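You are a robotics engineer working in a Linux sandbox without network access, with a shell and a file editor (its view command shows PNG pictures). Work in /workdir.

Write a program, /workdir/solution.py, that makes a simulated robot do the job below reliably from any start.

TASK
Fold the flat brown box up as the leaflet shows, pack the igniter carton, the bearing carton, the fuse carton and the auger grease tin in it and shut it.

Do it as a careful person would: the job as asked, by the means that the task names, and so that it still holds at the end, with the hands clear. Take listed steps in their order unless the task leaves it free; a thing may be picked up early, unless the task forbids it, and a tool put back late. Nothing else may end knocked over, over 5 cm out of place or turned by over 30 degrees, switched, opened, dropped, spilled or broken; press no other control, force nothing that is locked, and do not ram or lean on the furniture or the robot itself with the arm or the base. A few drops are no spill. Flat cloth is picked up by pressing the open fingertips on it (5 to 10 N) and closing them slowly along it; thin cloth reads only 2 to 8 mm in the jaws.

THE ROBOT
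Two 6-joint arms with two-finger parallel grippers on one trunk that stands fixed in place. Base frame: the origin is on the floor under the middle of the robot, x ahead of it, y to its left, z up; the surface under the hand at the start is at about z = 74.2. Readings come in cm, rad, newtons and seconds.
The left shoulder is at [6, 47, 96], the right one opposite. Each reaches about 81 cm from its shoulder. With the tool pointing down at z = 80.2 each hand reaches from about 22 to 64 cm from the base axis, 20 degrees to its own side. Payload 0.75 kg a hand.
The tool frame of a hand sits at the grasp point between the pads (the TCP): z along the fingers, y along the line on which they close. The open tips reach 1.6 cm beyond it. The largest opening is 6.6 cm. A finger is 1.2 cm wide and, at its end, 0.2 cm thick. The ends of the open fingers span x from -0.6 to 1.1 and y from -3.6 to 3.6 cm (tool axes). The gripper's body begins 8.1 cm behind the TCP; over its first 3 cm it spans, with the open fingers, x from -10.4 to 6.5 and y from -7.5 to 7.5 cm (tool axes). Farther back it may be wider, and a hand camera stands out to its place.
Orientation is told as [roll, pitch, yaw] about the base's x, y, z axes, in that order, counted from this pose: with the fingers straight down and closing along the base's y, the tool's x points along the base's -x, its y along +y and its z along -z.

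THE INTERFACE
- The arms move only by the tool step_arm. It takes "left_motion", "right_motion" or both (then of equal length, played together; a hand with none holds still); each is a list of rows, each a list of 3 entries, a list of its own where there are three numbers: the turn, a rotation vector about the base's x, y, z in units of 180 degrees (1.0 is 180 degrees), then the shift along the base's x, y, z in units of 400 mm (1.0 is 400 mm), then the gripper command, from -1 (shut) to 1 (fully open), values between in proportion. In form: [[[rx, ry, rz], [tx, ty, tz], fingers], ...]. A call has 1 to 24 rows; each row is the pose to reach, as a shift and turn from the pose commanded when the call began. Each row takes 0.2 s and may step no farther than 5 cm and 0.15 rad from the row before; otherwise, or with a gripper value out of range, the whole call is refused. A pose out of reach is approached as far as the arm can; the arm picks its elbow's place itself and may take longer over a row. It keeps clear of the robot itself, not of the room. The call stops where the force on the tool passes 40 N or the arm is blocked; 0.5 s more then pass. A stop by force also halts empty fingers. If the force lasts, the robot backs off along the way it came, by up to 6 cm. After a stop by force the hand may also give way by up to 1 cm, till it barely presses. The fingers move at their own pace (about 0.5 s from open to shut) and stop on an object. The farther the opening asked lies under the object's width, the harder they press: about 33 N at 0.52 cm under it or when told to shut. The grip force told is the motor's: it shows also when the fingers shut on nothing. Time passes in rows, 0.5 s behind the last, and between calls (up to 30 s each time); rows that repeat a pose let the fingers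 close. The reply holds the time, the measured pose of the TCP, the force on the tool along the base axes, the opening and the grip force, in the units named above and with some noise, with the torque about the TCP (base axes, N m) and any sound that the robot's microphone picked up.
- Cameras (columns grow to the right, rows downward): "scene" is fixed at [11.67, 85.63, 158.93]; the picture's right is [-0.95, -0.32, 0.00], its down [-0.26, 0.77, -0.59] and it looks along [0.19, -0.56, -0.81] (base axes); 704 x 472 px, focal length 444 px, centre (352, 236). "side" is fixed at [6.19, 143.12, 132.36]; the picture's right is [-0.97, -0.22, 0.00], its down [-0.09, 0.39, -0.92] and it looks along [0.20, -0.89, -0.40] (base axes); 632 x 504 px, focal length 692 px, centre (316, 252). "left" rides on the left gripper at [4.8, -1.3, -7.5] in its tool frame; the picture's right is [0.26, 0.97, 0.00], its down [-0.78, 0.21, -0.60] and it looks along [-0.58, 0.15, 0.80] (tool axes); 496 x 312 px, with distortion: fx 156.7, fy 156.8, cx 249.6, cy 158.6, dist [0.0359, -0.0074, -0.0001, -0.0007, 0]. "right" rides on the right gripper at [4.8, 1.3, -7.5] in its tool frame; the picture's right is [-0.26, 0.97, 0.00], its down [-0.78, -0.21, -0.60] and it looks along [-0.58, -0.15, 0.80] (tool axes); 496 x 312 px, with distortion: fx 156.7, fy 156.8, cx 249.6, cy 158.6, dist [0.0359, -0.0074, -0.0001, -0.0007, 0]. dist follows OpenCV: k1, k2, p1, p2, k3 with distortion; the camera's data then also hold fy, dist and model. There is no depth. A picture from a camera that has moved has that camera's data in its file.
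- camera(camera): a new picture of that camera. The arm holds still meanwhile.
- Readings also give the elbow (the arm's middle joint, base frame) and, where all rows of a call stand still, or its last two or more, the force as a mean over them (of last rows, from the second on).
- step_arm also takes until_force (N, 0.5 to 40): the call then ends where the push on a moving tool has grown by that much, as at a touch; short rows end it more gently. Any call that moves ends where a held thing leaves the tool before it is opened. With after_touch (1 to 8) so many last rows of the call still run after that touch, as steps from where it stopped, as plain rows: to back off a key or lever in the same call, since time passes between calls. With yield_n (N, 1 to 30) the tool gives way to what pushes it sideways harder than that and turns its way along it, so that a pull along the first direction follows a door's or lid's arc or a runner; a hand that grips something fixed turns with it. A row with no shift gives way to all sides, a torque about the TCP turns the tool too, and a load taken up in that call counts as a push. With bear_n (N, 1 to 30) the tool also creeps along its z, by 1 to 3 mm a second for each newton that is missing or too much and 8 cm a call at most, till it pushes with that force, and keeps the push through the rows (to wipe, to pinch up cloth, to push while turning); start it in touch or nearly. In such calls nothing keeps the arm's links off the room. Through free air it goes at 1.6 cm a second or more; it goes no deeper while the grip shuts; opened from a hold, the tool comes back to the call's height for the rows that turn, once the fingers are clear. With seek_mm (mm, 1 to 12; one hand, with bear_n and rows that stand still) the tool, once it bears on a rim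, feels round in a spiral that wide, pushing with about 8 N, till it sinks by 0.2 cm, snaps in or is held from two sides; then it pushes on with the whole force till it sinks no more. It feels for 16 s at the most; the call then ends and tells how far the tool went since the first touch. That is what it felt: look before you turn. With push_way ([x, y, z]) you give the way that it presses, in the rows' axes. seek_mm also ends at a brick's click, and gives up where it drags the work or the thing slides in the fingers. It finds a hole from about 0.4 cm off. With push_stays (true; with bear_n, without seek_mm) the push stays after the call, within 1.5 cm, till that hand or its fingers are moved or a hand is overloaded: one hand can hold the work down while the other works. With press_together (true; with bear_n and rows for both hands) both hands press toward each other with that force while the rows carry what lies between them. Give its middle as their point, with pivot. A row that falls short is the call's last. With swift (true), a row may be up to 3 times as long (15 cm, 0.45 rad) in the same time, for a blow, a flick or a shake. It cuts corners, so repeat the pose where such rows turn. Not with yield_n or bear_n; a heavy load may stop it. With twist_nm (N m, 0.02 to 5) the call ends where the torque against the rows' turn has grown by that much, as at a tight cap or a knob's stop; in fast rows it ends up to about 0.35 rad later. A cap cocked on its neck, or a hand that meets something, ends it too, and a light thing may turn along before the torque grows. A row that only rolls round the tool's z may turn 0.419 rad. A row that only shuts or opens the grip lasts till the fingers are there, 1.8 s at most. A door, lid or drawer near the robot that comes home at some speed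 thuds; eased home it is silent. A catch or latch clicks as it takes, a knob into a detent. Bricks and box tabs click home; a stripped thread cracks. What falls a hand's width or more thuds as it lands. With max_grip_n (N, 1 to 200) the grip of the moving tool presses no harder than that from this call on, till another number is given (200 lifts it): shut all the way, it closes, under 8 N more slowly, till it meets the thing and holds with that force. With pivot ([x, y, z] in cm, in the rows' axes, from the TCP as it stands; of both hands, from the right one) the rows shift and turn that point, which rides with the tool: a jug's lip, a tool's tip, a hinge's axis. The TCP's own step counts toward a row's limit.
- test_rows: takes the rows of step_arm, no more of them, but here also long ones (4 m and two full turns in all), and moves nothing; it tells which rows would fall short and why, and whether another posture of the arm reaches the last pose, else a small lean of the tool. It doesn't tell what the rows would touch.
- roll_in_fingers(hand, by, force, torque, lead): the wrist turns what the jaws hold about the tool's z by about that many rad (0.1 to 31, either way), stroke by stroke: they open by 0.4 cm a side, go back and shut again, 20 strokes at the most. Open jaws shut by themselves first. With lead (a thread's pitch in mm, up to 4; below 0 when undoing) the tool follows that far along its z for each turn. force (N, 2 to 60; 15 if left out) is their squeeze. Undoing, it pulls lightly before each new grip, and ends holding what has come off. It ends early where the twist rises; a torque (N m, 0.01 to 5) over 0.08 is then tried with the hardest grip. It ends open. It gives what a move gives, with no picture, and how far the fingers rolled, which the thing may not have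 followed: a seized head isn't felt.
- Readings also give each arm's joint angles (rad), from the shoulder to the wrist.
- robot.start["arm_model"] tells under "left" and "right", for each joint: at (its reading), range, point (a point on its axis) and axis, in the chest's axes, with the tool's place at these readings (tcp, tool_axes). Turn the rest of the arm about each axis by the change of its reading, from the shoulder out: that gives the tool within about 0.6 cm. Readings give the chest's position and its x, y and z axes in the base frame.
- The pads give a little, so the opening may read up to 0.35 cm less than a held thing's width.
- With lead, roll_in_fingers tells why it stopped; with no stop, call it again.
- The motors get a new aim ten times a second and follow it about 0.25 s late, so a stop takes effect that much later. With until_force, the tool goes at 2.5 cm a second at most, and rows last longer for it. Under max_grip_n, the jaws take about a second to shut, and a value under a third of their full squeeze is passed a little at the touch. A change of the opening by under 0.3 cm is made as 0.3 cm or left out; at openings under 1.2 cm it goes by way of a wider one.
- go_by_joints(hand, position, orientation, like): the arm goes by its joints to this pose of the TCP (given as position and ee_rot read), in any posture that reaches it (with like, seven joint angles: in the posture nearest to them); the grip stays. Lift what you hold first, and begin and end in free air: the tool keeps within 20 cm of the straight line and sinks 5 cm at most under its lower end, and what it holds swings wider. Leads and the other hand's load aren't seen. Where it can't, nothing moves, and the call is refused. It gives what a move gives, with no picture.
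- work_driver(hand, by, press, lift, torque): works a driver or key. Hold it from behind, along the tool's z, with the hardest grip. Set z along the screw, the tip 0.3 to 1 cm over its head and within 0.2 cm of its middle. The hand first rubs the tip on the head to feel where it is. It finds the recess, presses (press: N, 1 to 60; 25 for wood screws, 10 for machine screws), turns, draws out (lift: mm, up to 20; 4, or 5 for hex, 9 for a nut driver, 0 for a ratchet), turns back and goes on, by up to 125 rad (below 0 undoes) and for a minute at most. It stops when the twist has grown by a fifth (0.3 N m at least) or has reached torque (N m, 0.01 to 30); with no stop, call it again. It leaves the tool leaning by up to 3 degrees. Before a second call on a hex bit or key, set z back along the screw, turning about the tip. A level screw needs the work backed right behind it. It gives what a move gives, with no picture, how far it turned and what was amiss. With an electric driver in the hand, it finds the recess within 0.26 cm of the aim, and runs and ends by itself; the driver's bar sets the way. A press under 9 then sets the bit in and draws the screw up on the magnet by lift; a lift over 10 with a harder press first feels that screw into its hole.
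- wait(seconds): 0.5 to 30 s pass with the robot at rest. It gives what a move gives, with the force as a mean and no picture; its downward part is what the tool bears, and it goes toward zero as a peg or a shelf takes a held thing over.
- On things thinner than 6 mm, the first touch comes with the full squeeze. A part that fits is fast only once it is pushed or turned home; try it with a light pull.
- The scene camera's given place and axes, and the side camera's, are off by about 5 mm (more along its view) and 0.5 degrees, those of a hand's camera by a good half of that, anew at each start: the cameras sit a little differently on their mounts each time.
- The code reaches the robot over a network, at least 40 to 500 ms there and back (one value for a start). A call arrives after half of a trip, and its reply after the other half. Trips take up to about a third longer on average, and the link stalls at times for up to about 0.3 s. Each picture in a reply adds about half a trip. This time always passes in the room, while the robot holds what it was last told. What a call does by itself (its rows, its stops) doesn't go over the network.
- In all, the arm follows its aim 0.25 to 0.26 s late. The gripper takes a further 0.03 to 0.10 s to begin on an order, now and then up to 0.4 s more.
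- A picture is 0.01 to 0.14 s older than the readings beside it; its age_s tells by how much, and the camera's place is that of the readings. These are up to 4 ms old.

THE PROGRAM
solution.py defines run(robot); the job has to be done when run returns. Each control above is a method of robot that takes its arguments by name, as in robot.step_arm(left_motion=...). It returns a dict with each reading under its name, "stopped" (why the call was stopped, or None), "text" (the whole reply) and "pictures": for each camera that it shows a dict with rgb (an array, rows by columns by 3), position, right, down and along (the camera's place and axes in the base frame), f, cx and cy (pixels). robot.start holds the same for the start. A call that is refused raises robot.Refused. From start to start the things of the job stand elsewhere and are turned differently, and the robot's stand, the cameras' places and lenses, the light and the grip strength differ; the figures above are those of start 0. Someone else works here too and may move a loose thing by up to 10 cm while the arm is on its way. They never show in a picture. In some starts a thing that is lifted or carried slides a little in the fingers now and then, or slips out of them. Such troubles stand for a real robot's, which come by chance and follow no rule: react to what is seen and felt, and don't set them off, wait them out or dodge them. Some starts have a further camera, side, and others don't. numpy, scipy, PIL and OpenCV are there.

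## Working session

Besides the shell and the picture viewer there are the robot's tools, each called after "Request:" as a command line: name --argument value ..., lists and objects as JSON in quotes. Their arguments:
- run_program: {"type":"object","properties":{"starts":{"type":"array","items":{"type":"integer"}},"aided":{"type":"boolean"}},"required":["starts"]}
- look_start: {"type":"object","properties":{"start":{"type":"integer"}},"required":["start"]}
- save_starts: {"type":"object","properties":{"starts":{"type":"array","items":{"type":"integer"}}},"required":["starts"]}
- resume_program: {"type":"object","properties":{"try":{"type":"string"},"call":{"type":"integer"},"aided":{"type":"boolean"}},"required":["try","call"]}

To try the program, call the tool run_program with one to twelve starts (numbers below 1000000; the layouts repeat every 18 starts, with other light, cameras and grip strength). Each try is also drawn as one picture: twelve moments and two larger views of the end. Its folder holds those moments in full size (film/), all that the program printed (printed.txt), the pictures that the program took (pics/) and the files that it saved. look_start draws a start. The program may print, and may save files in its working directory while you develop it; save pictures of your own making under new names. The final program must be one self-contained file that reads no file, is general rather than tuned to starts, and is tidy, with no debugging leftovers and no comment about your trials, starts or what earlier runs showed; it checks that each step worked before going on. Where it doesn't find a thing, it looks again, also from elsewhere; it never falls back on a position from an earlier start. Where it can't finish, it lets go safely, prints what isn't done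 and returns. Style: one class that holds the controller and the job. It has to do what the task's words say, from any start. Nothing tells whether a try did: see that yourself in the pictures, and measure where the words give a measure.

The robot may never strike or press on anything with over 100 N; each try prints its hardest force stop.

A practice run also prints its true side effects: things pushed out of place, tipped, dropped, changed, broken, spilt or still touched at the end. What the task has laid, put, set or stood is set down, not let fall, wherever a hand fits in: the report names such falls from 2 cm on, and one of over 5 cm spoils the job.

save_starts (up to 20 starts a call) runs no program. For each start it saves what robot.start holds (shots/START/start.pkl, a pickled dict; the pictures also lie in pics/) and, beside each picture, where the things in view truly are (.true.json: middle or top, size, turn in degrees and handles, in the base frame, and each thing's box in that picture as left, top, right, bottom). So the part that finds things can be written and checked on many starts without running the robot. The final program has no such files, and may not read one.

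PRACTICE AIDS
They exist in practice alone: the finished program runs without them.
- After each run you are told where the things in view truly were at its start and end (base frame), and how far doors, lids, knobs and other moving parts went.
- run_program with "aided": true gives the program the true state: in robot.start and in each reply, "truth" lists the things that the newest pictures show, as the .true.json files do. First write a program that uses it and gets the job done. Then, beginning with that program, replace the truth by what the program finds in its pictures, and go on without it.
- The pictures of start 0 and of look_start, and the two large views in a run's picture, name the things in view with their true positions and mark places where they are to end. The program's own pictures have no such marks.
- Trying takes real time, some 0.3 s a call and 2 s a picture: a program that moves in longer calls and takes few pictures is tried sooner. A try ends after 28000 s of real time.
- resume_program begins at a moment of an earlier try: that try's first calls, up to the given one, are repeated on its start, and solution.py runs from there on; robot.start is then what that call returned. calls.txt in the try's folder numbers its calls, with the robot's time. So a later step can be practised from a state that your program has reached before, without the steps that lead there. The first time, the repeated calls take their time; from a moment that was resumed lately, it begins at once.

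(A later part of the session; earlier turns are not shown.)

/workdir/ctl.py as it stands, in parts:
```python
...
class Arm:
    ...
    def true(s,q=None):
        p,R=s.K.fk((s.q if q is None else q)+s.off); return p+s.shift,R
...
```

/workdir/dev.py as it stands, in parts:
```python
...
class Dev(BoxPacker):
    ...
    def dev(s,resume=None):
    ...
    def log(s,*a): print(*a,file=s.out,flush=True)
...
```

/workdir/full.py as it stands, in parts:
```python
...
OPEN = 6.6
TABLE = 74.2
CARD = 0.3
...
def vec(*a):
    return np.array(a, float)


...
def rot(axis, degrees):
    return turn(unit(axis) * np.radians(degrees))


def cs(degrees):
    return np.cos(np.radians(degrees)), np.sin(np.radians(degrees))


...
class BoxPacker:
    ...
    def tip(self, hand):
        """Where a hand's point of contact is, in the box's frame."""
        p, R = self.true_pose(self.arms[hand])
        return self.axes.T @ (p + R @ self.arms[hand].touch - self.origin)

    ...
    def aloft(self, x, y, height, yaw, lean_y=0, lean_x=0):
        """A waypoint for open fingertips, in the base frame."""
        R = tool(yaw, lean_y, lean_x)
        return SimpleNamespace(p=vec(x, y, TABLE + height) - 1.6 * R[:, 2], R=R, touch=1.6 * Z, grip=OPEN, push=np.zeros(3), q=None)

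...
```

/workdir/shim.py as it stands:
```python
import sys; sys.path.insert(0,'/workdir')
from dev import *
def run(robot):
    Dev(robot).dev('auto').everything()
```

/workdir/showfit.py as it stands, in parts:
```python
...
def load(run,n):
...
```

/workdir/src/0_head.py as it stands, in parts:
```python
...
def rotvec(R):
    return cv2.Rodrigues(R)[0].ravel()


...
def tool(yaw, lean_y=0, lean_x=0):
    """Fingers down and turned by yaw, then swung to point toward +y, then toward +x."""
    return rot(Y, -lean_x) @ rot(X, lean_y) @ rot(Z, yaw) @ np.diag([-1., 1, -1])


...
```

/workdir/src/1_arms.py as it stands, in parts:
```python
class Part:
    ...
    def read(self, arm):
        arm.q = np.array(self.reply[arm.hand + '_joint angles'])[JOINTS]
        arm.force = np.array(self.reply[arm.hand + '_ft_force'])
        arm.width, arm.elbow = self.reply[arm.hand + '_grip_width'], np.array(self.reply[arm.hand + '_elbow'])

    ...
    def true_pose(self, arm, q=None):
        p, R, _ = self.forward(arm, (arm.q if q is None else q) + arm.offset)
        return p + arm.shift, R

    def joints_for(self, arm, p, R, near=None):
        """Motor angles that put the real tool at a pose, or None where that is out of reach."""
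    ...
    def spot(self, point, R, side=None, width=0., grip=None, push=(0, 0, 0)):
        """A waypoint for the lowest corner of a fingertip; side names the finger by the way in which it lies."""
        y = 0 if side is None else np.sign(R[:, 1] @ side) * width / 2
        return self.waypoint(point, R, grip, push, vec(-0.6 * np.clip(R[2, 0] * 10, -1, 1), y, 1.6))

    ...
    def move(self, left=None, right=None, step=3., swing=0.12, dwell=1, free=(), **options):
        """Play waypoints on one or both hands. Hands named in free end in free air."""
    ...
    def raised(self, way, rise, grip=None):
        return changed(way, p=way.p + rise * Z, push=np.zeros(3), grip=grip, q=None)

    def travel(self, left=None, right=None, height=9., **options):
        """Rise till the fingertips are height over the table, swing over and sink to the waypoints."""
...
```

```bash
cd /workdir && cat src/6_lid.py dev.py dry.py
```

```text
class Part:
    # ---------------------------------------------------------------- the back wall and the lid
    def lid_frame(self, back=None, lid=None):
        """The middle of the lid's hinge, the way along the lid and the way out of its inner face."""
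        if back is None:
            back, lid = self.angle('back'), self.angle('lid')
        return vec(0, 9.15, CARD / 2) + 4.94 * vec(0, *cs(back)), vec(0, *cs(back + lid)), vec(0, *cs(back + lid + 90))

    def raise_lid(self):
        """Tip the box by its front wall, get a finger under the lid's end and swing lid and back wall up."""
        def finger(back, lid, gap=0, drop=2.5):
            hinge, along, _ = self.lid_frame(back, lid)
            lean = np.interp(back + lid, [10, 60, 120], [35, 25, 15])
            c, s = cs(lean + 3)
            return self.spot(hinge + 21.3 * along + vec(0, gap - drop * s, -drop * c), tool(0, -lean), Y, OPEN, OPEN)

        start = max(4, self.angle('back') + 0.8 * self.angle('lid'))
        if start < 10:
            self.approach(lambda: {'right': self.front_wall(3, 1), 'left': finger(4, 4, 5)}, gaps=(5.5, 2, 0), height=7, max_grip_n=200)
            self.move(right=self.front_wall(0, 1), dwell=3)
            self.move(right=[self.front_wall(0, 1, tilt, 6) for tilt in (10, 16)], dwell=3)
            self.move(left=finger(4, 4), step=1)
            self.move(right=self.front_wall(0, 1, 0, 6))
            self.move(right=self.front_wall(3, 1), dwell=2)
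            self.move(right=self.front_wall(3, 7))
            for name in ('back', 'lid', 'flap'):
                self.expect(name, 3, 5)
        else:
            self.approach(lambda: {'left': finger(start, 0, 4)}, gaps=(4, 0), height=22)
        self.hold_floor('right', -2, tool(0, 25))
        self.move(left=[finger(angle / 1.64, angle / 2.05) for angle in np.linspace(start, 107, 12)], step=2, dwell=8)
        self.move(left=[finger(*angles) for angles in ((85, 15), (70, 12), (55, 10), (42, 8))]
                  + [finger(42, 8, 2), finger(42, 8, 2, -4)], step=2)
        self.move(right=self.here('right', 7 * Z), free=['right'])
        for name, angle, doubt in (('back', 35, 12), ('lid', 8, 10), ('flap', 0, 5)):
            self.expect(name, angle, doubt)
        self.look(*HANDS)

    def bend_wing(self, end):
        """Take a wing loosely between the jaws and turn it over its crease."""
        m, name = 1 if end == 'far' else -1, end + ' wing'

        def jaws(angle, grip=None, back=0):
            (hinge, along, inward), (c, s) = self.lid_frame(), cs(angle)
            across = m * c * X + s * inward
            slant = cs(np.interp(angle, [0, 60], [13, 22]))
            pointing = -slant[0] * along - slant[1] * across
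            return self.grasp(hinge + m * 9.67 * X + 13 * along + 1.9 * across - back * pointing, pointing, m * s * X - c * inward, grip)

        start = self.angle(name)
        self.approach(lambda: {'left': jaws(start, OPEN, 6)}, gaps=(0,), height=22)
        self.expect(name, 40, 30)
        self.move(left=jaws(start, OPEN), free=['left'])
        self.move(left=jaws(start, 0.45), dwell=3)
        self.move(left=[jaws(angle) for angle in np.linspace(start, 118, 9)[1:]], dwell=6)
        self.move(left=[jaws(angle) for angle in np.linspace(118, 65, 6)[1:]])
        self.move(left=jaws(65, 3), dwell=2)
        self.move(left=jaws(65, 3, 10), free=['left'])
        self.expect(name, 58, 15)
        self.watch_lid()

    def press_wing(self, end):
        """Push a wing over with one finger and squeeze it flat on the lid, so that it springs back square."""
        m, name = 1 if end == 'far' else -1, end + ' wing'

        def jaws(out, height, width, roll=0, back=0):
            (hinge, along, inward), (c, s) = self.lid_frame(), cs(roll)
            closing = c * inward + m * s * X
            point = hinge + (13.3 + back) * along + m * (9.67 + out + 1.15 * c) * X + (height - 1.15 * s) * inward
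            return self.grasp(point - width / 2 * closing, -along, -closing, width)

        path = [(-0.9, 2.8, 4.6, 0), (-1.1, 2.9, 4.4, 28), (-2.3, 2.1, 2.5, 12), (-3, 1, 1.15, 0), (-3.1, 0.15, 0, 0)]
        self.approach(lambda: {'left': jaws(3, 2.55, 4.6, 0, 9)}, gaps=(0,), height=22)
        self.expect(name, 75, 25)
        self.move(left=jaws(3, 2.55, 4.6), free=['left'])
        for place in path:
            self.move(left=jaws(*place), step=0.5, dwell=1 if place[2] else 8)
        self.move(left=[jaws(*place) for place in path[-2::-1]] + [jaws(1.5, 2.8, 4.6)], step=1)
        self.move(left=jaws(1.5, 2.8, 4.6, 0, 9), free=['left'])
        self.expect(name, 92, 15)
        self.watch_lid()

    def bend_flap(self):
        """Pinch the lid's flap and turn it over its crease, with the lid giving way a little."""
        def jaws(angle, grip=None, back=0):
            share = np.interp(angle, [50, 113], [1, 0.6])
            (hinge, along, inward), (c, s) = self.lid_frame(share * self.angle('back'), share * self.angle('lid')), cs(angle)
            across = c * along + s * inward
            return self.grasp(hinge + 17.31 * along + (1.7 + back) * across, -across, s * along - c * inward, grip)

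        self.hold_box(vec(35, 2, -13))
        start = self.angle('flap')
        self.approach(lambda: {'left': jaws(start, OPEN, 6)}, gaps=(0,), height=24)
        self.expect('flap', 40, 30)
        self.move(left=jaws(start, OPEN), free=['left'])
        self.move(left=jaws(start, 0), dwell=3)
        self.move(left=[jaws(angle) for angle in np.linspace(start, 113, 10)[1:]], dwell=6)
        self.move(left=[jaws(angle) for angle in np.linspace(113, 65, 6)[1:]])
        self.move(left=jaws(65, 3), dwell=2)
        self.move(left=jaws(65, 3, 6), free=['left'])
        self.expect('flap', 56, 15)
        self.watch_lid()

    def watch_lid(self):
        for name in ('back', 'lid'):
            self.expect(name, self.angle(name), 6)
        self.look('left')

    def hold_box(self, place):
        """Have the box stand at a place, held down by the right hand."""
        if not self.arms['right'].push.any() or np.any(np.abs(place - self.box[:3]) > (1.5, 3, 5)):
            self.bring(place)
            self.hold_floor('right', 3, tool(0, 20), 21)

    def fold_wing(self, end, place):
        name = end + ' wing'

        def step():
            self.hold_box(place)
            self.press_wing(end) if self.angle(name) > 45 else self.bend_wing(end)

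        self.attempt(f'folding the {name}', step, lambda: self.angle(name) > 87, 6)

    def lid_up(self):
        self.attempt('raising the back wall', self.raise_lid, lambda: self.angle('back') > 22)

    def wings(self):
        self.fold_wing('far', vec(37.5, 2, 11))
        self.fold_wing('near', vec(35, 2, -13))
        self.attempt('bending the flap', self.bend_flap, lambda: self.angle('flap') > 42)
        self.attempt('bringing the box nearer', lambda: self.bring(PACKING_PLACE), lambda: np.all(np.abs(self.box[:3] - PACKING_PLACE) < (2, 2, 7)))

    # ---------------------------------------------------------------- shutting
    def shut_lid(self):
        """The left hand swings the lid over and then backs the box up; the right tucks the flap in and presses the lid home."""
        def rim(push=0, v=-8.55, height=5.25):
            return self.spot((0, v, height), tool(0, 42), grip=0, push=-push * Z)

        def pusher(back, lid, gap=0, push=0, shift=0):
            hinge, along, inward = self.lid_frame(back, lid)
            point = hinge + np.interp(back + lid, [90, 140], [14, 8]) * along - (0.6 + gap) * inward + shift * Y
            return self.waypoint(point, tool(-90, -np.interp(back + lid, [45, 120], [55, 50])), 0, push * inward)

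        def backing(gap, height):
            return self.waypoint((0, 9.9 + gap, height), tool(-90, -30), OPEN)

        def corner(lid, flap, slack=0, back=0):
            (hinge, along, inward), (c, s) = self.lid_frame(90, lid), cs(flap)
            on_lid = hinge + 14.71 * along - 0.15 * inward
            on_flap = hinge + 17.31 * along + 2.85 * (c * along + s * inward) + 0.15 * (s * along - c * inward)
            closing = unit(on_lid - on_flap)
            on_flap, pointing = on_flap - slack * closing, np.cross(closing, X)
            return self.grasp((on_lid + on_flap) / 2 - back * pointing, pointing, closing, np.linalg.norm(on_lid - on_flap))

        def on_top(lid, slope, width=3.4, push=0):
            (hinge, along, inward), (c, s) = self.lid_frame(90, lid), cs(slope)
            closing = -c * along - s * inward
            return self.grasp(hinge + 14.71 * along - 0.15 * inward - width / 2 * closing, np.cross(closing, X), closing, width, push * inward)

        back, lid = self.angle('back'), self.angle('lid')
        self.approach(lambda: {'right': rim(), 'left': pusher(back, lid, 1, shift=8)}, gaps=(2, 0.5), height=22, max_grip_n=200)
        self.bear(right=rim(15))
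        for name, angle, doubt in (('back', 60, 25), ('lid', 30, 25)):
            self.expect(name, angle, doubt)
        path = [(back, lid)] + [p for p in ((35, 10), (50, 12), (70, 12), (88, 14), (90, 25), (90, 32), (90, 42), (90, 52)) if sum(p) > back + lid]
        self.move(left=[pusher(*angles) for angles in path], step=2)
        self.move(right=[rim(), rim(0, -14.5, 8), rim(0, -17.5, 12)], free=['right'])
        self.move(left=[pusher(90, angle, push=2) for angle in (60, 66)], step=1)
        for name, angle, doubt in (('back', 88, 4), ('lid', 66, 8)):
            self.expect(name, angle, doubt)
        self.look()
        self.move(right=[corner(66, 55, 1.5, 7), corner(66, 55, 1.5, 3)], free=['right'])
        self.move(right=corner(70, 55, 1.3), step=1)
        self.move(left=[pusher(90, 66, 2), backing(2.5, 8), backing(1.5, 3)], free=['left'])
        self.move(left=backing(-0.1, 3), step=0.5)
        self.move(right=[corner(70, flap) for flap in (55, 70, 85, 97, 110)], step=0.6)
        self.move(right=corner(79, 110), step=0.5)
        self.move(right=[on_top(80, 45), on_top(82, 30), on_top(84, 12), on_top(85, 3, 1.5)], step=0.6)
        self.move(right=on_top(92, 0, 1.5, 8), step=0.5, dwell=4)
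        self.move(self.here('left', vec(0, 4, 8)), self.here('right', vec(0, -2, 8)), step=1, free=HANDS)
        for name, angle, doubt in (('back', 88, 8), ('lid', 93, 15), ('flap', 85, 15)):
            self.expect(name, angle, doubt)
        self.call('wait', seconds=5)
        self.look(*HANDS)

    def is_shut(self):
        return self.angle('back') > 80 and self.angle('back') + self.angle('lid') > 174
import pickle,time,traceback,sys,glob,json
from full import *
np.set_printoptions(precision=2,suppress=True,linewidth=200)
NAMES={'front':'front wall','rim':'wall top','inner':'inner wall','back':'back wall','lid':'lid','flap':'lid flap'}
for a,b in(('far','right'),('near','left')): NAMES.update({a+' side':b+' side',a+' front ear':b+' front ear',a+' back ear':b+' back ear',a+' wing':b+' lid wing'})
SHORT=dict(zip(STATE,'x y yaw FW WT IW BW L LF fS fFE fBE fW nS nFE nBE nW'.split()))
class Dev(BoxPacker):
    def __init__(s,robot):
        if len(robot.start.get('pictures',{}))<3: robot.start['pictures']=pickle.load(open('/workdir/shots/4/start.pkl','rb'))['pictures']
        super().__init__(robot)
    def dev(s,resume=None):
        s.out=open('log.txt','w'); s.n=0; s.seen={}; s.shown={}; s.t0=time.time()
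        s.done=[]
        if resume=='auto':
            resume=None; sig=np.r_[s.arms['left'].q,s.arms['right'].q]; best=.012
            for f in sorted(glob.glob('/workdir/runs/*/sig_*.json'))[::-1][:600]:
                d=np.abs(np.array(json.load(open(f)))-sig).max()
                if d<best-.0005: best=d; resume=(f.split('/')[-2],int(f.split('_')[-1][:-5]))
            s.log('resume',resume,best)
        if resume: s.__dict__.update(pickle.load(open('/workdir/runs/%s/state_%d.pkl'%resume,'rb')))
        if s.carrying is False: s.carrying=None
        s.note(s.reply); return s
    def save(s,tag=''):
        json.dump(np.r_[s.arms['left'].q,s.arms['right'].q].tolist(),open('sig_%d.json'%s.n,'w'))
        pickle.dump({k:v for k,v in s.__dict__.items() if k not in('robot','out','reply','t0','shown','survey_views','plain','owner')},open('state_%d.pkl'%s.n,'wb')); s.log('==',tag,'saved',s.n,'clock',s.reply.get('clock'),'real',round(time.time()-s.t0))
    def log(s,*a): print(*a,file=s.out,flush=True)
    def note(s,r):
        for t in r.get('truth',[]): s.seen[t['name'].replace('flat brown box ','').replace('flat brown box','box')]=dict(t,n=s.n)
    def call(s,name,**k):
        r=super().call(name,**k); s.n+=1; s.note(r)
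        extra=[l for l in r['text'].split('\n') if l and not l.startswith(("stops so","left_",'right_','chest','clock','left joints','right joints','picture','camera'))]
        print(s.n,name,sys._getframe(2).f_code.co_name,{h:(s.tipof(h).round(1).tolist(),s.arms[h].force.round().tolist(),s.arms[h].width) for h in HANDS},s.truths(),file=open('texts.txt','a'))
        if extra and name!='camera': s.log('   >>',s.n,' | '.join(extra)[:160])
        return r
    def tipof(s,h):
        a=s.arms[h]; p,R=s.true_pose(a); return s.axes.T@(p+R@a.touch-s.origin)
    def true_state(s):
        t=s.seen.get('box'); 
        if not t: return None
        yaw=t['yaw']
        for n,sg in(('front wall',-1),('back wall',1)):
            if n in s.seen:
                y=np.degrees(np.arctan2(sg*s.seen[n]['axis'][1],sg*s.seen[n]['axis'][0]))
                if abs(y-yaw)<1: yaw=(y+yaw)/2; break
        return np.array([*t['centre'][:2],yaw]+[s.seen.get(NAMES[n],{}).get('now',0) for n in STATE[3:]])
    def truths(s):
        T=s.true_state()
        return '' if T is None else ' '.join(f'{SHORT[n]}={v:.3g}' for n,v in zip(STATE,T) if abs(v)>.9)+f" tilt={s.seen['box']['tilt']}"*(s.seen['box']['tilt']>0)
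    def compare(s,views,tag=''):
        T=s.true_state(); o=[]
        for i,n in enumerate(STATE[3:],3):
            stale='?' if T is not None and s.seen.get(NAMES[n],{}).get('n',0)<s.n-4 else ''
            e=0 if T is None else s.box[i]-T[i]
            if abs(s.box[i]-s.shown.get(n,0))>3 or abs(e-s.shown.get(n+'e',0))>4 and not stale:
                o.append(f'{SHORT[n]}={s.box[i]:.0f}'+(f'~{s.doubt[i]:.0f}' if s.doubt[i]>2.5 else '')+(f'({T[i]:.0f}{stale})' if abs(e)>2.5 else '')); s.shown[n]=s.box[i]; s.shown[n+'e']=e
        s.log(f'#{s.n} {tag}',*s.box[:3].round(1),'' if T is None else 'e'+str((s.box[:3]-T[:3]).round(1)),f'q={s.borne_out(views):.2f}',*o)
    def fit(s,views,tune=False):
        before=s.box.copy(),s.doubt.copy(); ok=super().fit(views,tune); f=sys._getframe(1)
        while f.f_code.co_name in('look','watch','fit','watch_lid'): f=f.f_back
        T=s.true_state(); e=np.zeros(3) if T is None else s.box[:3]-T[:3]; last=getattr(s,'last_e',e); s.last_e=e
        if f.f_code.co_name!='approach' or not ok or np.any(np.abs(e-last)>(.3,.3,1)) or np.abs(s.box-before[0])[3:].max()>6 or np.abs(s.box-before[0])[:2].max()>1: s.compare(views,f.f_code.co_name+('' if ok else ' BAD'))
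        pickle.dump(([(v.camera.name,v.q,v.K,v.rgb.astype('u1')) for v in views],before,s.box,s.errors,s.true_state()),open(f'fit_{s.n}.pkl','wb'))
        return ok
    def play(s,aims,o):
        k=getattr(s,'fine',0)
        if not k: return super().play(aims,o)
        for i in range(0,len(aims),k): super().play(aims[i:i+k],o)
    def stages(s,*fs):
        try:
            for f in fs:
                f=f if isinstance(f,tuple) else (f,)
                if f[0].__name__ in s.done: continue
                f[0](*f[1:]); s.done.append(f[0].__name__); s.save(f[0].__name__+str(f[1:] or ''))
        except Exception as e: s.log('FAILED',repr(e),[f'{f.name}:{f.lineno}' for f in traceback.extract_tb(e.__traceback__)[1:]]); s.log(s.truths())
    def everything(s,last='shut'):
        L=[s.prepare,s.clear_the_table,s.far_side,s.near_side,s.front_ears,s.fold_front,s.back_ears,s.lid_up,s.wings,s.pack,s.shut]
        s.stages(*L[:[f.__name__ for f in L].index(last)+1])
    def recover(s,t):
        s.log('TROUBLE',s.n,str(t)[:90],[f'{f.name}:{f.lineno}' for f in traceback.extract_tb(t.__traceback__)[1:-1]],s.truths())
        if getattr(s,'strict',0): raise RuntimeError('strict')
        super().recover(t)
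"""Dry run of solution.py on a purely kinematic stand-in: catches reach and Python errors, and near misses."""
import sys,pickle,os,json,glob
sys.path.insert(0,'/workdir')
from dev import *
N=sys.argv[1:] or ['4']
class Fake:
    class Refused(Exception): pass
    def __init__(f,n):
        f.lo=None
        if n[0]=='r': return f.random(int(n[1:]))
        f.start=pickle.load(open(f'/workdir/shots/{n}/start.pkl','rb')); f.t=0; f.T={}; f.n=n
        for p in sorted(glob.glob(f'/workdir/shots/{n}/pics/*.true.json')):
            for t in json.load(open(p))['things']: f.T[t['name']]=t
    def random(f,k):
        g=np.random.default_rng(k); U=g.uniform; f.start=pickle.load(open(f'/workdir/shots/{k%18}/start.pkl','rb')); f.t=0
        s=BoxPacker(f); x,y,yaw=U(27,49),U(8,35),U(-25,25); pts=s.shape(np.r_[x,y,yaw,np.zeros(len(STATE)-3)])[0][:,:2]
        f.lo=y-U(60,66); f.x0=U(18,24) if x>35 else U(18,20.5); f.T={'flat brown box':dict(centre=(x,y),yaw=yaw)}
        while True:
            t=dict(centre=(max(60,x+U(26,38)),y+U(-10,17)),yaw=U(-104,-78)); leaf=np.array(mirrored([(21,-9.6),(21,9.6)]))@rot(Z,t['yaw'])[:2,:2].T+t['centre']
            if s.inside(leaf,pts[::3]).max()<-1 or U()<.02: break
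        f.T['box leaflet']=t; P={}
        for name in GOODS:
            while True:
                p=vec(U(21.5,60),y-U(19,53),U(-180,180)); c=s.footprint(name,p)
                if np.hypot(*p[:2])<64.5 and c[:,0].min()>f.x0+.5 and s.inside(c,pts[::2]).max()<-2 and s.inside(cv2.convexHull(np.float32(pts))[:,0],c).max()<0 and s.inside(leaf,c).max()<-2 and all(s.gap_between(c,s.footprint(o,q))>2 for o,q in P.items()): break
            P[name]=p; f.T[name]=dict(centre=p[:2],yaw=p[2])
        print('   box',vec(x,y,yaw).round(),'leaf',vec(*t['centre'],t['yaw']).round(),'lo',round(f.lo),*[p.round() for p in P.values()])
    def rep(f):
        r=dict(f.start); r['pictures']={}; r['text']=''; r['stopped']=None; r['clock']=round(f.t,1); r['truth']=[]; r['heard']='click, click'
        for h,a in f.job.arms.items():
            q=np.zeros(7); q[JOINTS]=a.goal; r[h+'_joint angles']=q.tolist(); r[h+'_grip_width']=5.9 if a.grip==4.1 else a.grip if a.grip>0 else f.hold
        return r
    hold=0
    def step_arm(f,**k):
        f.t+=.5+.2*max(len(v) for n,v in k.items() if n.endswith('motion'))
        if 'max_grip_n' in k and 'transfer' not in stack(): f.hold=5.9 if k['max_grip_n']<20 else .2
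        return f.rep()
    def wait(f,seconds): f.t+=seconds; return f.rep()
def stack():
    f=sys._getframe(); o=[]
    while f: o.append(f.f_code.co_name); f=f.f_back
    return o
od=Dev.dev
def d(s,resume=None):
    resume=None if resume=='auto' else resume; F.job=s; od(s,resume); s.out=sys.stdout; s.lim={}; s.near={}; s.pics=0; s.dry=s.strict=True
    if resume: s.reply=F.rep()
    return s
Dev.dev=d
def save(s,tag=''):
    print('==',tag,'calls',s.n,'pics',s.pics,'clock',round(F.t),*[h[0]+' j2<%d j3>%d j5>%d j4<%d j6<%d'%tuple(v) for h,v in s.lim.items()],*['%s %.1f %s'%(k,*v) for k,v in s.near.items()]); s.lim.clear(); s.near.clear()
Dev.save=save; Dev.learn=lambda *a:None
def views(s,*n): s.pics+=len(n) or 4; return []
Dev.views=views; Dev.fit=lambda s,*a,**k:True; Dev.borne_out=lambda *a:1.
def fb(s,v):
    t=F.T['flat brown box']; s.box[:3]=*t['centre'][:2],t['yaw']; F.pos={n:vec(*F.T[n]['centre'][:2],F.T[n]['yaw']) for n in GOODS}; return True
Dev.find_blank=fb
def mt(s,v):
    lo=min(p[1] for p in F.pos.values()); lo=F.lo or min(-30,lo-9); x0=getattr(F,'x0',21); s.table=np.float32([(x0,lo),(80,lo),(80,60),(x0,60)])
    t=F.T.get('box leaflet',dict(centre=(80,20),yaw=-90)); s.leaflet=np.float32(np.array(mirrored([(21,-9.6),(21,9.6)]))@rot(Z,t['yaw'])[:2,:2].T+t['centre'][:2])
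Dev.map_table=mt
ob=BoxPacker.shut_lid
def sl(s): ob(s); s.expect('lid',92,1)
Dev.shut_lid=sl
obs=BoxPacker.break_side
def bs(s,end,k): obs(s,end,k); s.expect(end+' side',23,1)
Dev.break_side=bs
orf=BoxPacker.roll_front
def rf(s): orf(s); s.expect('front',90,1); s.expect('inner',99,1)
Dev.roll_front=rf
def fg(s,v,name,centre,half,rise=0):
    f=sys._getframe(1)
    if f.f_code.co_name=='transfer':
        F.hold=GOODS[name][1]
        if half==12:
            p=f.f_locals['plan']; print('  >',name[:5],F.pos[name].round(),'->',s.in_box(centre) if rise else centre,p.hand,p.take) if p.take[1:]!=(0,0) or p.hand=='left' else 0; F.pos[name]=np.array(centre)
    return F.pos[name].copy()
Dev.find_good=fg
Dev.back_off=lambda s:BoxPacker.back_off(s) if sys.exc_info()[1] is None else (print('BACK OFF',repr(sys.exc_info()[1]),[f.name for f in traceback.extract_tb(sys.exc_info()[2])]),sys.exit())
om=BoxPacker.play
def play(s,aims,o):
    who=[n for n in stack()[2:] if n not in('travel','approach','look','move','bear','play')][0]
    def note(k,v,lim):
        if v<lim and v<s.near.get(k,(99,))[0]: s.near[k]=(v,who)
    for row in aims:
        P={}
        for h,a in s.arms.items():
            p,R,g=row.get(h,(*a.aim,a.grip)); P[h]=s.hand_points(SimpleNamespace(p=p,R=R),max(g,0)); b=P[h][84:]
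            P[h]=np.vstack([P[h],[p-R[:,2]*k+R@e for k in(12,16,20) for e in(3*X,-3*X,3*Y,-3*Y)]])
            if h in row:
                if (b[:,2]<84.5).any(): note(h[0]+'stand',b[b[:,2]<84.5,0].min()-18,1)
                note(h[0]+'leaf',np.min(np.maximum(.36*(P[h][:,2]-TABLE)-s.inside(s.leaflet,P[h]),P[h][:,2]-101)) if hasattr(s,'leaflet') else 9,1.5)
        note('hands',np.linalg.norm(P['left'][:,None]-P['right'],axis=2).min(),4)
    return om(s,aims,o)
Dev.play=play
of=BoxPacker.aim_for
def af(s,arm,q,*a):
    d=np.degrees(q); v=s.lim.get(arm.hand,[-99,999,999,0,0]); s.lim[arm.hand]=[max(v[0],d[1]),min(v[1],d[2]),min(v[2],d[4]),max(v[3],abs(d[3])),max(v[4],abs(d[5]))]
    return of(s,arm,q,*a)
Dev.aim_for=af
os.makedirs('/tmp/dry',exist_ok=True); os.chdir('/tmp/dry')
import solution
for n in N:
    print('START',n); F=Fake(n)
    try: solution.run(F)
    except SystemExit: pass
```

```bash
cd /workdir && cat > /tmp/lay.py <<'E'
import json,glob,numpy as np
for n in range(18):
    T={}
    for p in sorted(glob.glob(f'/workdir/shots/{n}/pics/*.true.json')):
        for t in json.load(open(p))['things']: T[t['name']]=t
    o=[]
    for k in ('flat brown box','box leaflet','igniter carton','bearing carton','fuse carton','auger grease tin'):
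        t=T.get(k)
        if t: 
            x,y=t['centre'][:2]; o.append(f"{k[:4]}({x:.0f},{y:.0f},{t['yaw']:.0f})"+(f" r{np.hypot(x-6,y+47):.0f}" if 'box' not in k else ''))
    print(n,*o)
E
python3 /tmp/lay.py; grep -h -B3 -A2 "BACK OFF\|FAILED" /tmp/d0.txt /tmp/d1.txt | cut -c1-260 | head -60
```

```text
0 flat(31,33,-3) box (67,29,-101) igni(25,-4,-105) r47 bear(34,-17,5) r41 fuse(46,7,137) r67 auge(48,-9,30) r57
1 flat(43,12,9) igni(40,-28,156) r39 bear(60,-23,119) r59 fuse(44,-19,-176) r47 auge(37,-41,-98) r31
2 flat(34,28,4) igni(38,-15,122) r45 bear(25,-11,-21) r41 fuse(26,1,69) r52 auge(44,3,21) r63
3 flat(34,25,-19) box (63,18,-101) igni(34,-7,100) r48 bear(23,-6,-85) r44 fuse(35,-20,176) r40 auge(44,-5,112) r56
4 flat(36,9,3) igni(40,-17,-72) r45 bear(51,-25,140) r50 fuse(37,-29,-78) r36 auge(53,-12,-42) r59
5 flat(48,28,20) igni(39,-0,118) r57 bear(52,-13,29) r57 fuse(28,-7,99) r46 auge(51,-2,-59) r64
6 flat(39,18,-11) igni(29,-9,-131) r44 bear(54,-9,97) r61 fuse(47,-17,105) r51 auge(45,-8,15) r55
7 flat(31,24,9) box (62,31,-88) igni(31,-3,-84) r50 bear(33,-21,-47) r37 fuse(42,-2,94) r58 auge(39,-10,59) r49
8 flat(28,28,4) box (65,27,-103) igni(30,-0,6) r53 bear(24,-10,-98) r42 fuse(40,-20,-111) r43 auge(44,0,168) r61
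9 flat(28,15,23) box (61,19,-87) igni(35,-37,180) r31 bear(22,-26,-153) r27 fuse(44,-10,83) r53 auge(25,-14,-73) r38
10 flat(38,10,0) igni(33,-21,33) r38 bear(33,-36,-99) r30 fuse(45,-30,-36) r42 auge(57,-8,-125) r64
11 flat(34,12,9) igni(41,-11,24) r50 bear(47,-24,48) r47 fuse(57,-8,66) r64 auge(33,-19,-171) r39
12 flat(40,10,23) igni(37,-23,-79) r39 bear(53,-25,-90) r52 fuse(48,-16,92) r52 auge(49,-39,-178) r44
13 flat(45,22,-12) igni(28,-8,7) r45 bear(38,-12,160) r48 fuse(40,-22,9) r42 auge(48,-3,100) r61
14 flat(34,19,-8) box (61,17,-92) igni(28,-12,178) r41 bear(47,-19,10) r50 fuse(32,-29,56) r31 auge(42,-9,148) r52
15 flat(30,16,-20) igni(30,-30,-5) r30 bear(48,-15,-91) r53 fuse(33,-21,32) r38 auge(26,-9,95) r43
16 flat(32,15,-1) igni(33,-19,-59) r39 bear(44,-25,-164) r44 fuse(50,-15,-30) r54 auge(34,-31,-118) r32
17 flat(39,25,11) igni(45,-4,-6) r58 bear(25,-22,86) r31 fuse(36,-13,42) r45 auge(53,-13,173) r58
== clear_the_table calls 52 pics 18 clock 106 r j2<59 j3>58 j5>23 j4<54 j6<152 l j2<57 j3>60 j5>18 j4<39 j6<57
== far_side calls 115 pics 56 clock 237 l j2<47 j3>71 j5>20 j4<90 j6<172 r j2<59 j3>51 j5>16 j4<82 j6<146 hands 2.8 sweep_side
TROUBLE 142 the right hand cannot reach [32.6  1.  77.7] ['step:1129', 'bs:65', 'break_side:1069', 'move:279'] 
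FAILED RuntimeError('strict') ['near_side:1517', 'fold_side:1131', 'attempt:1497', 'recover:80']

START r13
--
== wings calls 296 pics 199 clock 583 r j2<55 j3>54 j5>40 j4<18 j6<68 l j2<35 j3>88 j5>30 j4<76 j6<105
  > beari [  37.  -24. -130.] -> [5.9 3.7 0. ] right (90, 12, 0)
TROUBLE 316 there is no way to put the fuse carton in ['<lambda>:953', 'put_in:949', 'transfer:846'] 
FAILED RuntimeError('strict') ['pack:953', 'attempt:1497', 'recover:80']

START r26
--
   box [46. 32. 13.] leaf [ 76.  46. -79.] lo -28 [ 42. -14. -61.] [  53.  -15. -154.] [  59.    1. -116.] [  27.    1. -100.]
== prepare calls 4 pics 8 clock 16 l j2<33 j3>37 j5>56 j4<16 j6<86 r j2<16 j3>84 j5>45 j4<20 j6<69
  > beari [  53.  -15. -154.] -> [ 27. -23.   0.] right (180, 12, 0)
BACK OFF Trouble('the fuse carton cannot be set aside') ['clear_the_table', 'transfer', 'plan_parking']
START r29
   box [28. 22.  1.] leaf [ 60.  22. -94.] lo -40 [ 45. -31. 130.] [ 46.  -4. 123.] [58. -8. -2.] [ 32. -23. 170.]
--
START r41
   box [ 48.  29. -19.] leaf [ 81.  40. -99.] lo -36 [ 57.  -2. 121.] [60.  7. 24.] [ 35. -14. 137.] [ 34.  -1. -90.]
== prepare calls 4 pics 8 clock 15 l j2<3 j3>89 j5>56 j4<16 j6<86 r j2<29 j3>55 j5>45 j4<20 j6<69
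BACK OFF Trouble('the igniter carton cannot be set aside') ['clear_the_table', 'transfer', 'plan_parking']
START r42
   box [44. 20. 18.] leaf [ 82.  30. -84.] lo -44 [ 26. -14. -47.] [ 57. -21. 116.] [39. -7. 20.] [ 24. -27.  47.]
--
   box [41. 24.  1.] leaf [  78.   24. -104.] lo -37 [ 31. -28. 143.] [59.  2. -4.] [  37.  -22. -154.] [  51.  -14. -113.]
== prepare calls 4 pics 8 clock 16 l j2<19 j3>59 j5>56 j4<16 j6<86 r j2<16 j3>84 j5>45 j4<20 j6<69
  > auger [  51.  -14. -113.] -> [ 27. -33.   0.] right (220, 12, 0)
BACK OFF Trouble('the bearing carton cannot be set aside') ['clear_the_table', 'transfer', 'plan_parking']
START r53
   box [27. 27. -8.] leaf [ 61.  40. -86.] lo -38 [ 60. -18. -75.] [ 33. -12.  47.] [ 29. -18. 143.] [ 49.   6. 110.]
```

```bash
cd /workdir && cat > /tmp/reach.py <<'E'
import sys; sys.path.insert(0,'/workdir')
from dev import *
st=pickle.load(open('/workdir/shots/4/start.pkl','rb'))
s=BoxPacker(SimpleNamespace(start=st)); a=s.arms['right']
print(a.points,a.limits)
for lean in (0,20,30,40,45):
  for r in np.arange(80,40,-.5):
    x,y=vec(6,-47)+r*vec(*cs(42)); R=rot(Z,42)@tool(0,0,lean); p=vec(x,y,76.4)-1.6*R[:,2]
    q=s.joints_for(a,p,R)
    if q is not None: print(lean,r,np.hypot(*(p-20*R[:,2]-a.points[1])[:2]).round(1),np.degrees(q).round()); break
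E
python3 /tmp/reach.py
```

```text
[[  6.02 -47.    91.18]
 [  6.02 -47.    95.99]
 [  9.49 -44.81 126.3 ]
 [ 26.41 -34.16 126.08]
 [ 34.87 -28.83 125.97]
 [ 34.77 -28.86 115.5 ]] [[-3.05  3.05]
 [-1.82  1.22]
 [ 0.03  3.11]
 [-3.05  3.05]
 [-1.83  2.2 ]
 [-3.05  3.05]]
0 59.5 59.5 [42. 66. 33. -0. 81. -0.]
20 67.0 59.6 [42. 68. 32. -0. 60. -0.]
30 70.0 59.2 [42. 68. 36. -0. 47. -0.]
40 72.5 58.6 [42. 68. 40. -0. 33. -0.]
45 73.5 58.2 [42. 68. 42. -0. 25. -0.]
```

```bash
cd /workdir && cat > solution.py <<'E'
import sys; sys.path.insert(0,'/workdir')
from dev import *
def run(robot):
    s=Dev(robot).dev()
    s.travel(left=s.aloft(30,35,25,0))
    for az in (45,25):
      for lean,tilt in ((0,0),(30,0),(30,15),(0,20)):
        for w in (55,56.5,58,59):
            R=rot(Z,az)@tool(0,tilt,lean)
            wr=vec(6,-47,0)+w*vec(*cs(az),0); p=wr+20*R[:,2]; p[2]=TABLE+4.5
            way=SimpleNamespace(p=p,R=R,touch=1.6*Z,grip=OPEN,push=np.zeros(3),q=None)
            try:
                s.travel(right=way,height=7); s.move(right=s.raised(way,-1),free=['right'])
                a=s.arms['right']; P,Q=s.true_pose(a)
                s.log(az,lean,tilt,w,'err',(P-p+Z).round(2),np.degrees(rotvec(Q@R.T)).round(1),np.degrees(a.q).round(),a.force)
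            except Trouble as t: s.log(az,lean,tilt,w,'T',t)
E
```

```text
(no output)
```

Request:
run_program --starts '[16]'

```text
start 16: the program ran to its end; ended at 125 s after 65 calls; force stops 0; side effects: none; picture: runs/077_start16/film.png
truly, at the start (base frame, cm): flat brown box middle [31.7, 14.8, 74.3], turned -1.0 degrees; igniter carton middle [33.3, -18.8, 75.3], turned -59.0 degrees; flat brown box inside top [31.7, 15.0, 74.5], turned -1.0 degrees; bearing carton middle [44.0, -25.2, 75.2], turned -164.0 degrees; fuse carton middle [49.9, -14.9, 75.2], turned -30.0 degrees; auger grease tin middle [34.4, -31.3, 75.3], turned -118.0 degrees; flat brown box inner wall middle [31.3, -2.3, 74.3], turned to 0.0 degrees (shut 90.0, open 0.0); flat brown box wall top middle [31.4, 0.4, 74.3], turned to -0.0 degrees (shut 90.0, open 0.0); flat brown box front wall middle [31.5, 3.2, 74.3], turned to -0.0 degrees (shut 90.0, open 0.0); flat brown box left front ear middle [18.9, 3.4, 74.3], turned to -0.0 degrees (shut 90.0, open 0.0); flat brown box right front ear middle [44.1, 2.8, 74.3], turned to -0.0 degrees (shut 90.0, open 0.0); flat brown box left side middle [19.1, 15.1, 74.3], turned to 0.0 degrees (shut 90.0, open 0.0); flat brown box right side middle [44.3, 14.6, 74.3], turned to 0.0 degrees (shut 90.0, open 0.0); flat brown box back wall middle [31.9, 26.5, 74.3], turned to -0.0 degrees (shut 90.0, open 0.0); flat brown box left back ear middle [19.3, 26.7, 74.3], turned to 0.0 degrees (shut 90.0, open 0.0); flat brown box right back ear middle [44.5, 26.2, 74.3], turned to 0.0 degrees (shut 90.0, open 0.0)
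truly, at the end (base frame, cm): flat brown box middle [31.7, 14.8, 74.3], turned -1.0 degrees; igniter carton middle [33.3, -18.8, 75.3], turned -59.0 degrees; flat brown box inside top [31.7, 15.0, 74.5], turned -1.0 degrees; bearing carton middle [44.0, -25.2, 75.2], turned -164.0 degrees; fuse carton middle [49.9, -14.9, 75.2], turned -30.0 degrees; auger grease tin middle [34.4, -31.3, 75.3], turned -118.0 degrees; flat brown box right front ear middle [44.1, 2.8, 74.3], turned to -0.0 degrees (shut 90.0, open 0.0); flat brown box lid middle [32.1, 37.6, 74.3], turned to 0.0 degrees (shut 90.0, open 0.0); flat brown box back wall middle [31.9, 26.5, 74.3], turned to -0.0 degrees (shut 90.0, open 0.0); flat brown box left lid wing middle [20.5, 38.1, 74.3], turned to 0.0 degrees (shut 90.0, open 0.0); flat brown box inner wall middle [31.3, -2.3, 74.3], turned to 0.0 degrees (shut 90.0, open 0.0); flat brown box lid flap middle [32.4, 48.2, 74.3], turned to 0.0 degrees (shut 90.0, open 0.0); flat brown box left back ear middle [19.3, 26.7, 74.3], turned to 0.0 degrees (shut 90.0, open 0.0); flat brown box right lid wing middle [43.8, 37.7, 74.3], turned to 0.0 degrees (shut 90.0, open 0.0); box leaflet middle [67.4, 12.3, 87.5], turned -94.0 degrees; flat brown box wall top middle [31.4, 0.4, 74.3], turned to -0.0 degrees (shut 90.0, open 0.0)
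truly, parts that move: flat brown box inner wall turns from 90 (shut) to 0 (open) degrees: 0 at the start, 0 to 0 on the way, 0 at the end; flat brown box wall top turns from 90 (shut) to 0 (open) degrees: -0 at the start, -0 to -0 on the way, -0 at the end; flat brown box front wall turns from 90 (shut) to 0 (open) degrees: -0 at the start, -0 to -0 on the way, -0 at the end; flat brown box left front ear turns from 90 (shut) to 0 (open) degrees: -0 at the start, -0 to -0 on the way, -0 at the end; flat brown box right front ear turns from 90 (shut) to 0 (open) degrees: -0 at the start, -0 to -0 on the way, -0 at the end; flat brown box left side turns from 90 (shut) to 0 (open) degrees: 0 at the start, 0 to 0 on the way, 0 at the end; flat brown box right side turns from 90 (shut) to 0 (open) degrees: 0 at the start, 0 to 0 on the way, 0 at the end; flat brown box back wall turns from 90 (shut) to 0 (open) degrees: -0 at the start, -0 to -0 on the way, -0 at the end
```

```bash
cd /workdir && cp shim.py solution.py; cat runs/077_start16/log.txt | cut -c1-200
```

```text
45 0 0 55 err [ 0.04  0.   -0.08] [ 0.1  0.1 -0.1] [45. 53. 61.  0. 67. -0.] [-2.9 -4.1  0.3]
45 0 0 56.5 err [ 0.17 -0.01 -0.16] [-0.  -0.1  0. ] [45. 57. 53. -0. 70. -0.] [-4.6 -3.8  1.4]
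45 0 0 58 err [-0.14 -0.21 -0.4 ] [-0.7  0.9  0. ] [45. 61. 44.  0. 76. -0.] [-5.7 -6.4  1.2]
45 0 0 59 err [ 0.07 -0.03 -0.  ] [ 0.  -0.2  0.1] [45. 64. 37. -0. 78. -0.] [-5.9 -6.9  1.6]
45 30 0 55 err [-0.16  0.13 -0.14] [-0.1  0.1  0.1] [45. 56. 61. -0. 34.  0.] [-1.9 -0.1  2.1]
45 30 0 56.5 err [0.25 0.11 0.18] [ 0.4 -0.5 -0. ] [45. 59. 53.  0. 37. -0.] [-6.5 -5.8  2.7]
45 30 0 58 err [0.15 0.26 0.54] [ 0.5 -0.6  0.1] [45. 63. 44. -0. 42.  0.] [-2.9 -3.4  4.1]
45 30 0 59 err [0.06 0.2  0.43] [ 0.4 -0.4  0.2] [45. 67. 37.  0. 46. -0.] [-8.5 -7.1  5.9]
45 30 15 55 err [-0.2   0.08 -0.19] [-0.3  0.3  0.1] [ 45.  56.  60.  26.  37. -21.] [-4.5 -4.8  1.5]
45 30 15 56.5 err [0.19 0.07 0.31] [ 0.2 -0.1 -0.4] [ 45.  59.  53.  24.  40. -18.] [-4.  -2.9  0.9]
45 30 15 58 err [0.13 0.04 0.05] [ 0.2 -0.1 -0.2] [ 45.  64.  44.  22.  44. -16.] [-1.8 -2.6  1.4]
45 30 15 59 err [0.1  0.06 0.04] [ 0.1  0.1 -0.2] [ 45.  68.  36.  21.  48. -14.] [-4.2 -3.7  1.6]
45 0 20 55 err [0.06 0.1  0.23] [ 0.  -0.2  0.2] [45. 54. 60. 22. 67. -9.] [-4.4 -4.6  0.5]
45 0 20 56.5 err [-0.02 -0.02 -0.14] [-0.3 -0.1 -0.2] [45. 58. 53. 21. 70. -7.] [-5.5 -4.9  1.2]
45 0 20 58 err [-0.05 -0.12 -0.14] [-0.2  0.4 -0.2] [45. 62. 45. 21. 75. -6.] [-5.8 -5.2  1.3]
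45 0 20 59 err [-0.01 -0.   -0.05] [0.1 0.1 0. ] [45. 65. 37. 21. 78. -5.] [-5.6 -5.   1.1]
25 0 0 55 err [-0.03 -0.05  0.06] [-0.   0.1 -0.2] [25. 52. 61.  0. 67.  0.] [1.2 1.  1.3]
25 0 0 56.5 err [ 0.02 -0.02 -0.08] [ 0.1 -0.1  0.1] [25. 56. 54.  0. 70. -0.] [-5.4 -1.9  1.2]
25 0 0 58 err [-0.25 -0.15 -0.37] [-0.5  1.   0.1] [25. 61. 44.  0. 76. -0.] [-5.7 -3.1  1.7]
25 0 0 59 err [0.   0.09 0.06] [ 0.2 -0.4  0.2] [25. 64. 38.  0. 78. -0.] [1.1 0.7 0.7]
25 30 0 55 err [0.2  0.12 0.16] [ 0.4 -0.4 -0. ] [25. 55. 60.  0. 34. -0.] [-6.6 -3.3  2. ]
25 30 0 56.5 err [ 0.02 -0.07 -0.14] [-0.2  0.2  0. ] [25. 59. 53. -0. 38.  0.] [-2.  -1.6  0.7]
25 30 0 58 err [0.2  0.28 0.43] [ 0.1 -0.4 -0.1] [25. 63. 43. -0. 43.  0.] [-6.2 -3.1  0.9]
25 30 0 59 err [ 0.09 -0.18  0.19] [-0.2 -0.3 -0.2] [25. 67. 38. -0. 46.  0.] [0.8 0.5 1.6]
25 30 15 55 err [-0.09 -0.07  0.07] [-0.1  0.4 -0.1] [ 25.  56.  61.  26.  37. -21.] [-2.4 -0.8  2. ]
25 30 15 56.5 err [0.25 0.1  0.3 ] [ 0.2 -0.4  0.1] [ 25.  60.  52.  24.  40. -19.] [-6.4 -2.9  2.9]
25 30 15 58 err [ 0.02 -0.07  0.06] [ 0.2 -0.1 -0. ] [ 25.  64.  45.  22.  43. -17.] [-6.9 -3.9  1.4]
25 30 15 59 err [-0.18 -0.01 -0.03] [-0.2 -0.1  0.3] [ 25.  67.  38.  21.  47. -15.] [-7.6 -3.9  1.3]
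25 0 20 55 err [ 0.12 -0.07 -0.18] [-0.1 -0.1 -0.5] [25. 54. 61. 22. 67. -9.] [ 1.  -0.3  0.4]
25 0 20 56.5 err [ 0.08  0.09 -0.04] [ 0.  -0.2  0.1] [25. 58. 53. 21. 70. -8.] [-0.6 -0.3  2.4]
25 0 20 58 err [ 0.07 -0.   -0.01] [ 0.1 -0.1  0.2] [25. 62. 44. 21. 75. -6.] [ 0.7 -0.1  0.3]
25 0 20 59 err [ 0.05 -0.02  0.14] [ 0.1 -0.2 -0.2] [25. 65. 38. 21. 78. -4.] [1.4 1.3 2.1]
```

```bash
cd /workdir && cat > /tmp/reach2.py <<'E'
import sys; sys.path.insert(0,'/workdir')
from dev import *
st=pickle.load(open('/workdir/shots/4/start.pkl','rb'))
s=BoxPacker(SimpleNamespace(start=st)); a=s.arms['right']
m=-1
for x in (36,38,40,41):
  print('x',x)
  for y in (1,3,5,7,9):
    o=[]
    for yaw in range(-6,13,3):
        s.box[:3]=x,y,yaw
        w=s.spot(vec(m*10.2,-6,CARD),tool(90,25,m*42),-m*X,4.5)
        q=None
        for t in (9,24,33,42):
            w=s.spot(vec(m*10.2,-6,CARD),tool(90,np.interp(t,[9,42],[25,25]),m*t),-m*X,4.5)
            q=s.joints_for(a,w.p,w.R,q)
            if q is None: break
        o.append('   --   ' if q is None else '%2d/%2d/%2d'%(np.degrees(q[1]),np.hypot(*(w.p-20*w.R[:,2]-a.points[1])[:2]),np.degrees(q[3])))
    print(y,*o)
E
python3 /tmp/reach2.py; grep -h "near_side\|break_side" runs/076_*/log.txt | cut -c1-100 | grep -v saved | awk 'NR%2==0' | head -30
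```

```text
x 36
1 44/44/58 44/45/56 45/45/53 46/46/51 46/47/49 47/47/47 48/48/44
3 45/46/58 46/46/56 47/47/53 48/47/51 49/48/49 49/49/47 50/49/45
5 48/47/57 48/48/55 49/48/53 50/49/51 51/49/49 52/50/47 53/51/45
7 50/49/57 51/49/55 51/50/53 52/50/51 53/51/49 54/52/47 55/52/45
9 52/50/56 53/51/54 54/51/52 55/52/51 56/53/49 57/53/47 58/54/46
x 38
1 45/46/56 46/46/54 47/47/52 48/47/49 48/48/47 49/49/45 50/49/43
3 47/47/56 48/48/54 49/48/52 50/49/50 51/49/48 52/50/46 53/51/44
5 49/49/56 50/49/54 51/50/52 52/50/50 53/51/48 54/51/46 55/52/44
7 52/50/55 53/51/53 53/51/51 54/52/49 55/52/48 57/53/46 58/54/44
9 54/52/54 55/52/53 56/53/51 57/53/49 58/54/48 60/54/46 61/55/45
x 40
1 47/47/54 48/48/52 49/48/50 50/49/48 51/49/46 52/50/44 53/51/42
3 49/48/54 50/49/52 51/50/50 52/50/48 53/51/46 54/51/44 55/52/43
5 51/50/54 52/50/52 53/51/50 54/52/48 55/52/46 56/53/45 58/54/43
7 54/51/53 55/52/52 56/52/50 57/53/48 58/54/47 59/54/45 61/55/43
9 57/53/53 58/53/51 59/54/50 60/55/48 61/55/47 63/56/45 64/56/44
x 41
1 48/48/53 49/48/51 50/49/49 51/50/47 52/50/45 53/51/43 54/52/41
3 50/49/53 51/50/51 52/50/49 53/51/47 54/52/46 55/52/44 56/53/42
5 52/51/53 53/51/51 54/52/49 55/52/48 57/53/46 58/54/44 59/54/43
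7 55/52/53 56/53/51 57/53/49 58/54/48 59/54/46 61/55/44 62/56/43
9 58/54/52 59/54/51 60/55/49 61/55/48 63/56/46 64/56/45 66/57/43
#217 break_side 39.5 4.6 -1.0 e[-0.3 -0.6 -0.2] q=1.00 nS=24
TROUBLE 156 the far side slipped from the fingers ['step:1129', 'break_side:1063'] x=32.2 y=7.1 yaw=
#268 break_side 39.5 4.8 -0.1 e[-0.1 -0.2 -0.1] q=1.00 nS=23
#192 break_side 40.9 4.8 8.9 e[0.7 0.3 0.6] q=0.98 nS=24
#206 break_side 39.6 4.6 -0.2 e[0.3 0.2 0.1] q=0.93 nS=27
#183 break_side 39.8 4.8 -0.4 e[ 0.1 -0.4  0.4] q=0.99 nS=24
#195 break_side 32.5 6.8 2.6 e[-0.1  0.1 -0.3] q=0.99 fS=12
#298 break_side 39.6 4.6 -0.1 e[-0.2 -0.  -0.1] q=1.00 nS=25
#191 break_side 39.7 4.7 -0.1 e[0.1 0.3 0.7] q=0.99 nS=26
#191 break_side 40.8 5.0 7.4 e[-0.6 -0.  -0.4] q=0.94 nS=28
#193 break_side 39.8 4.6 1.1 e[-0.5  0.2  0.3] q=0.96 nS=25
#170 break_side 40.5 2.9 9.1 e[ 0.2 -0.6  0.1] q=0.90 nS=27
TROUBLE 160 stopped in row 3 (left hand): the force on the tool passed its limit at 40 N (the readin
#109 break_side 32.6 7.7 2.2 e[-0.4  0.1  0.3] q=0.99 fS=10
#173 break_side 32.8 7.8 0.9 e[-0.4  0.1  0.1] q=1.00 fS=34
#276 break_side 39.3 4.8 0.3 e[-0.4  0.2  0.3] q=0.99 nS=26
```

```bash
cd /workdir && cat > /tmp/r12.py <<'E'
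import sys; sys.argv=['dry.py','r12']
sys.path.insert(0,'/workdir')
import dev
op=dev.BoxPacker.plan
def plan(s,ways,step,swing):
    try: return op(s,ways,step,swing)
    except dev.Trouble:
        print('box',s.box[:3],s.stations,{h:dev.np.degrees(s.arms[h].goal) for h in ways},[s.tip(h) for h in ways]); raise
dev.BoxPacker.plan=plan
exec(open('/workdir/dry.py').read())
E
python3 /tmp/r12.py | cut -c1-400
```

```text
START r12
   box [ 33.  34. -16.] leaf [  61.   42. -101.] lo -28 [  56.  -15. -179.] [ 42.  11. -87.] [ 38.  -1. -11.] [  57.    6. -112.]
== prepare calls 4 pics 8 clock 16 l j2<29 j3>49 j5>56 j4<16 j6<86 r j2<16 j3>84 j5>45 j4<20 j6<69
  > ignit [  56.  -15. -179.] -> [ 27. -23.   0.] right (180, 22, 0)
  > fuse  [ 38.  -1. -11.] -> [ 37. -23.  90.] right (0, 12, 0)
  > auger [  57.    6. -112.] -> [28. -4. 55.] left (60, 32, 0)
  > beari [ 42.  11. -87.] -> [ 52. -23.   0.] right (180, 40, -12)
== clear_the_table calls 52 pics 18 clock 106 r j2<59 j3>58 j5>23 j4<54 j6<152 l j2<57 j3>60 j5>18 j4<39 j6<57
== far_side calls 115 pics 56 clock 237 l j2<47 j3>71 j5>20 j4<90 j6<172 r j2<59 j3>51 j5>16 j4<82 j6<146 hands 2.8 sweep_side
box [40.95  9.   12.  ] {'far': array([32. ,  5.3,  6. ]), 'near': array([40.95,  9.  , 12.  ])} {'right': array([ 49.85,  53.95,  66.26,  37.39,  67.11, -64.04])} [array([-8.8 , -6.  ,  0.24])]
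TROUBLE 142 the right hand cannot reach [32.6  1.  77.7] ['step:1129', 'bs:65', 'break_side:1069', 'move:279', 'plan:6'] 
FAILED RuntimeError('strict') ['near_side:1517', 'fold_side:1131', 'attempt:1497', 'recover:80']
```

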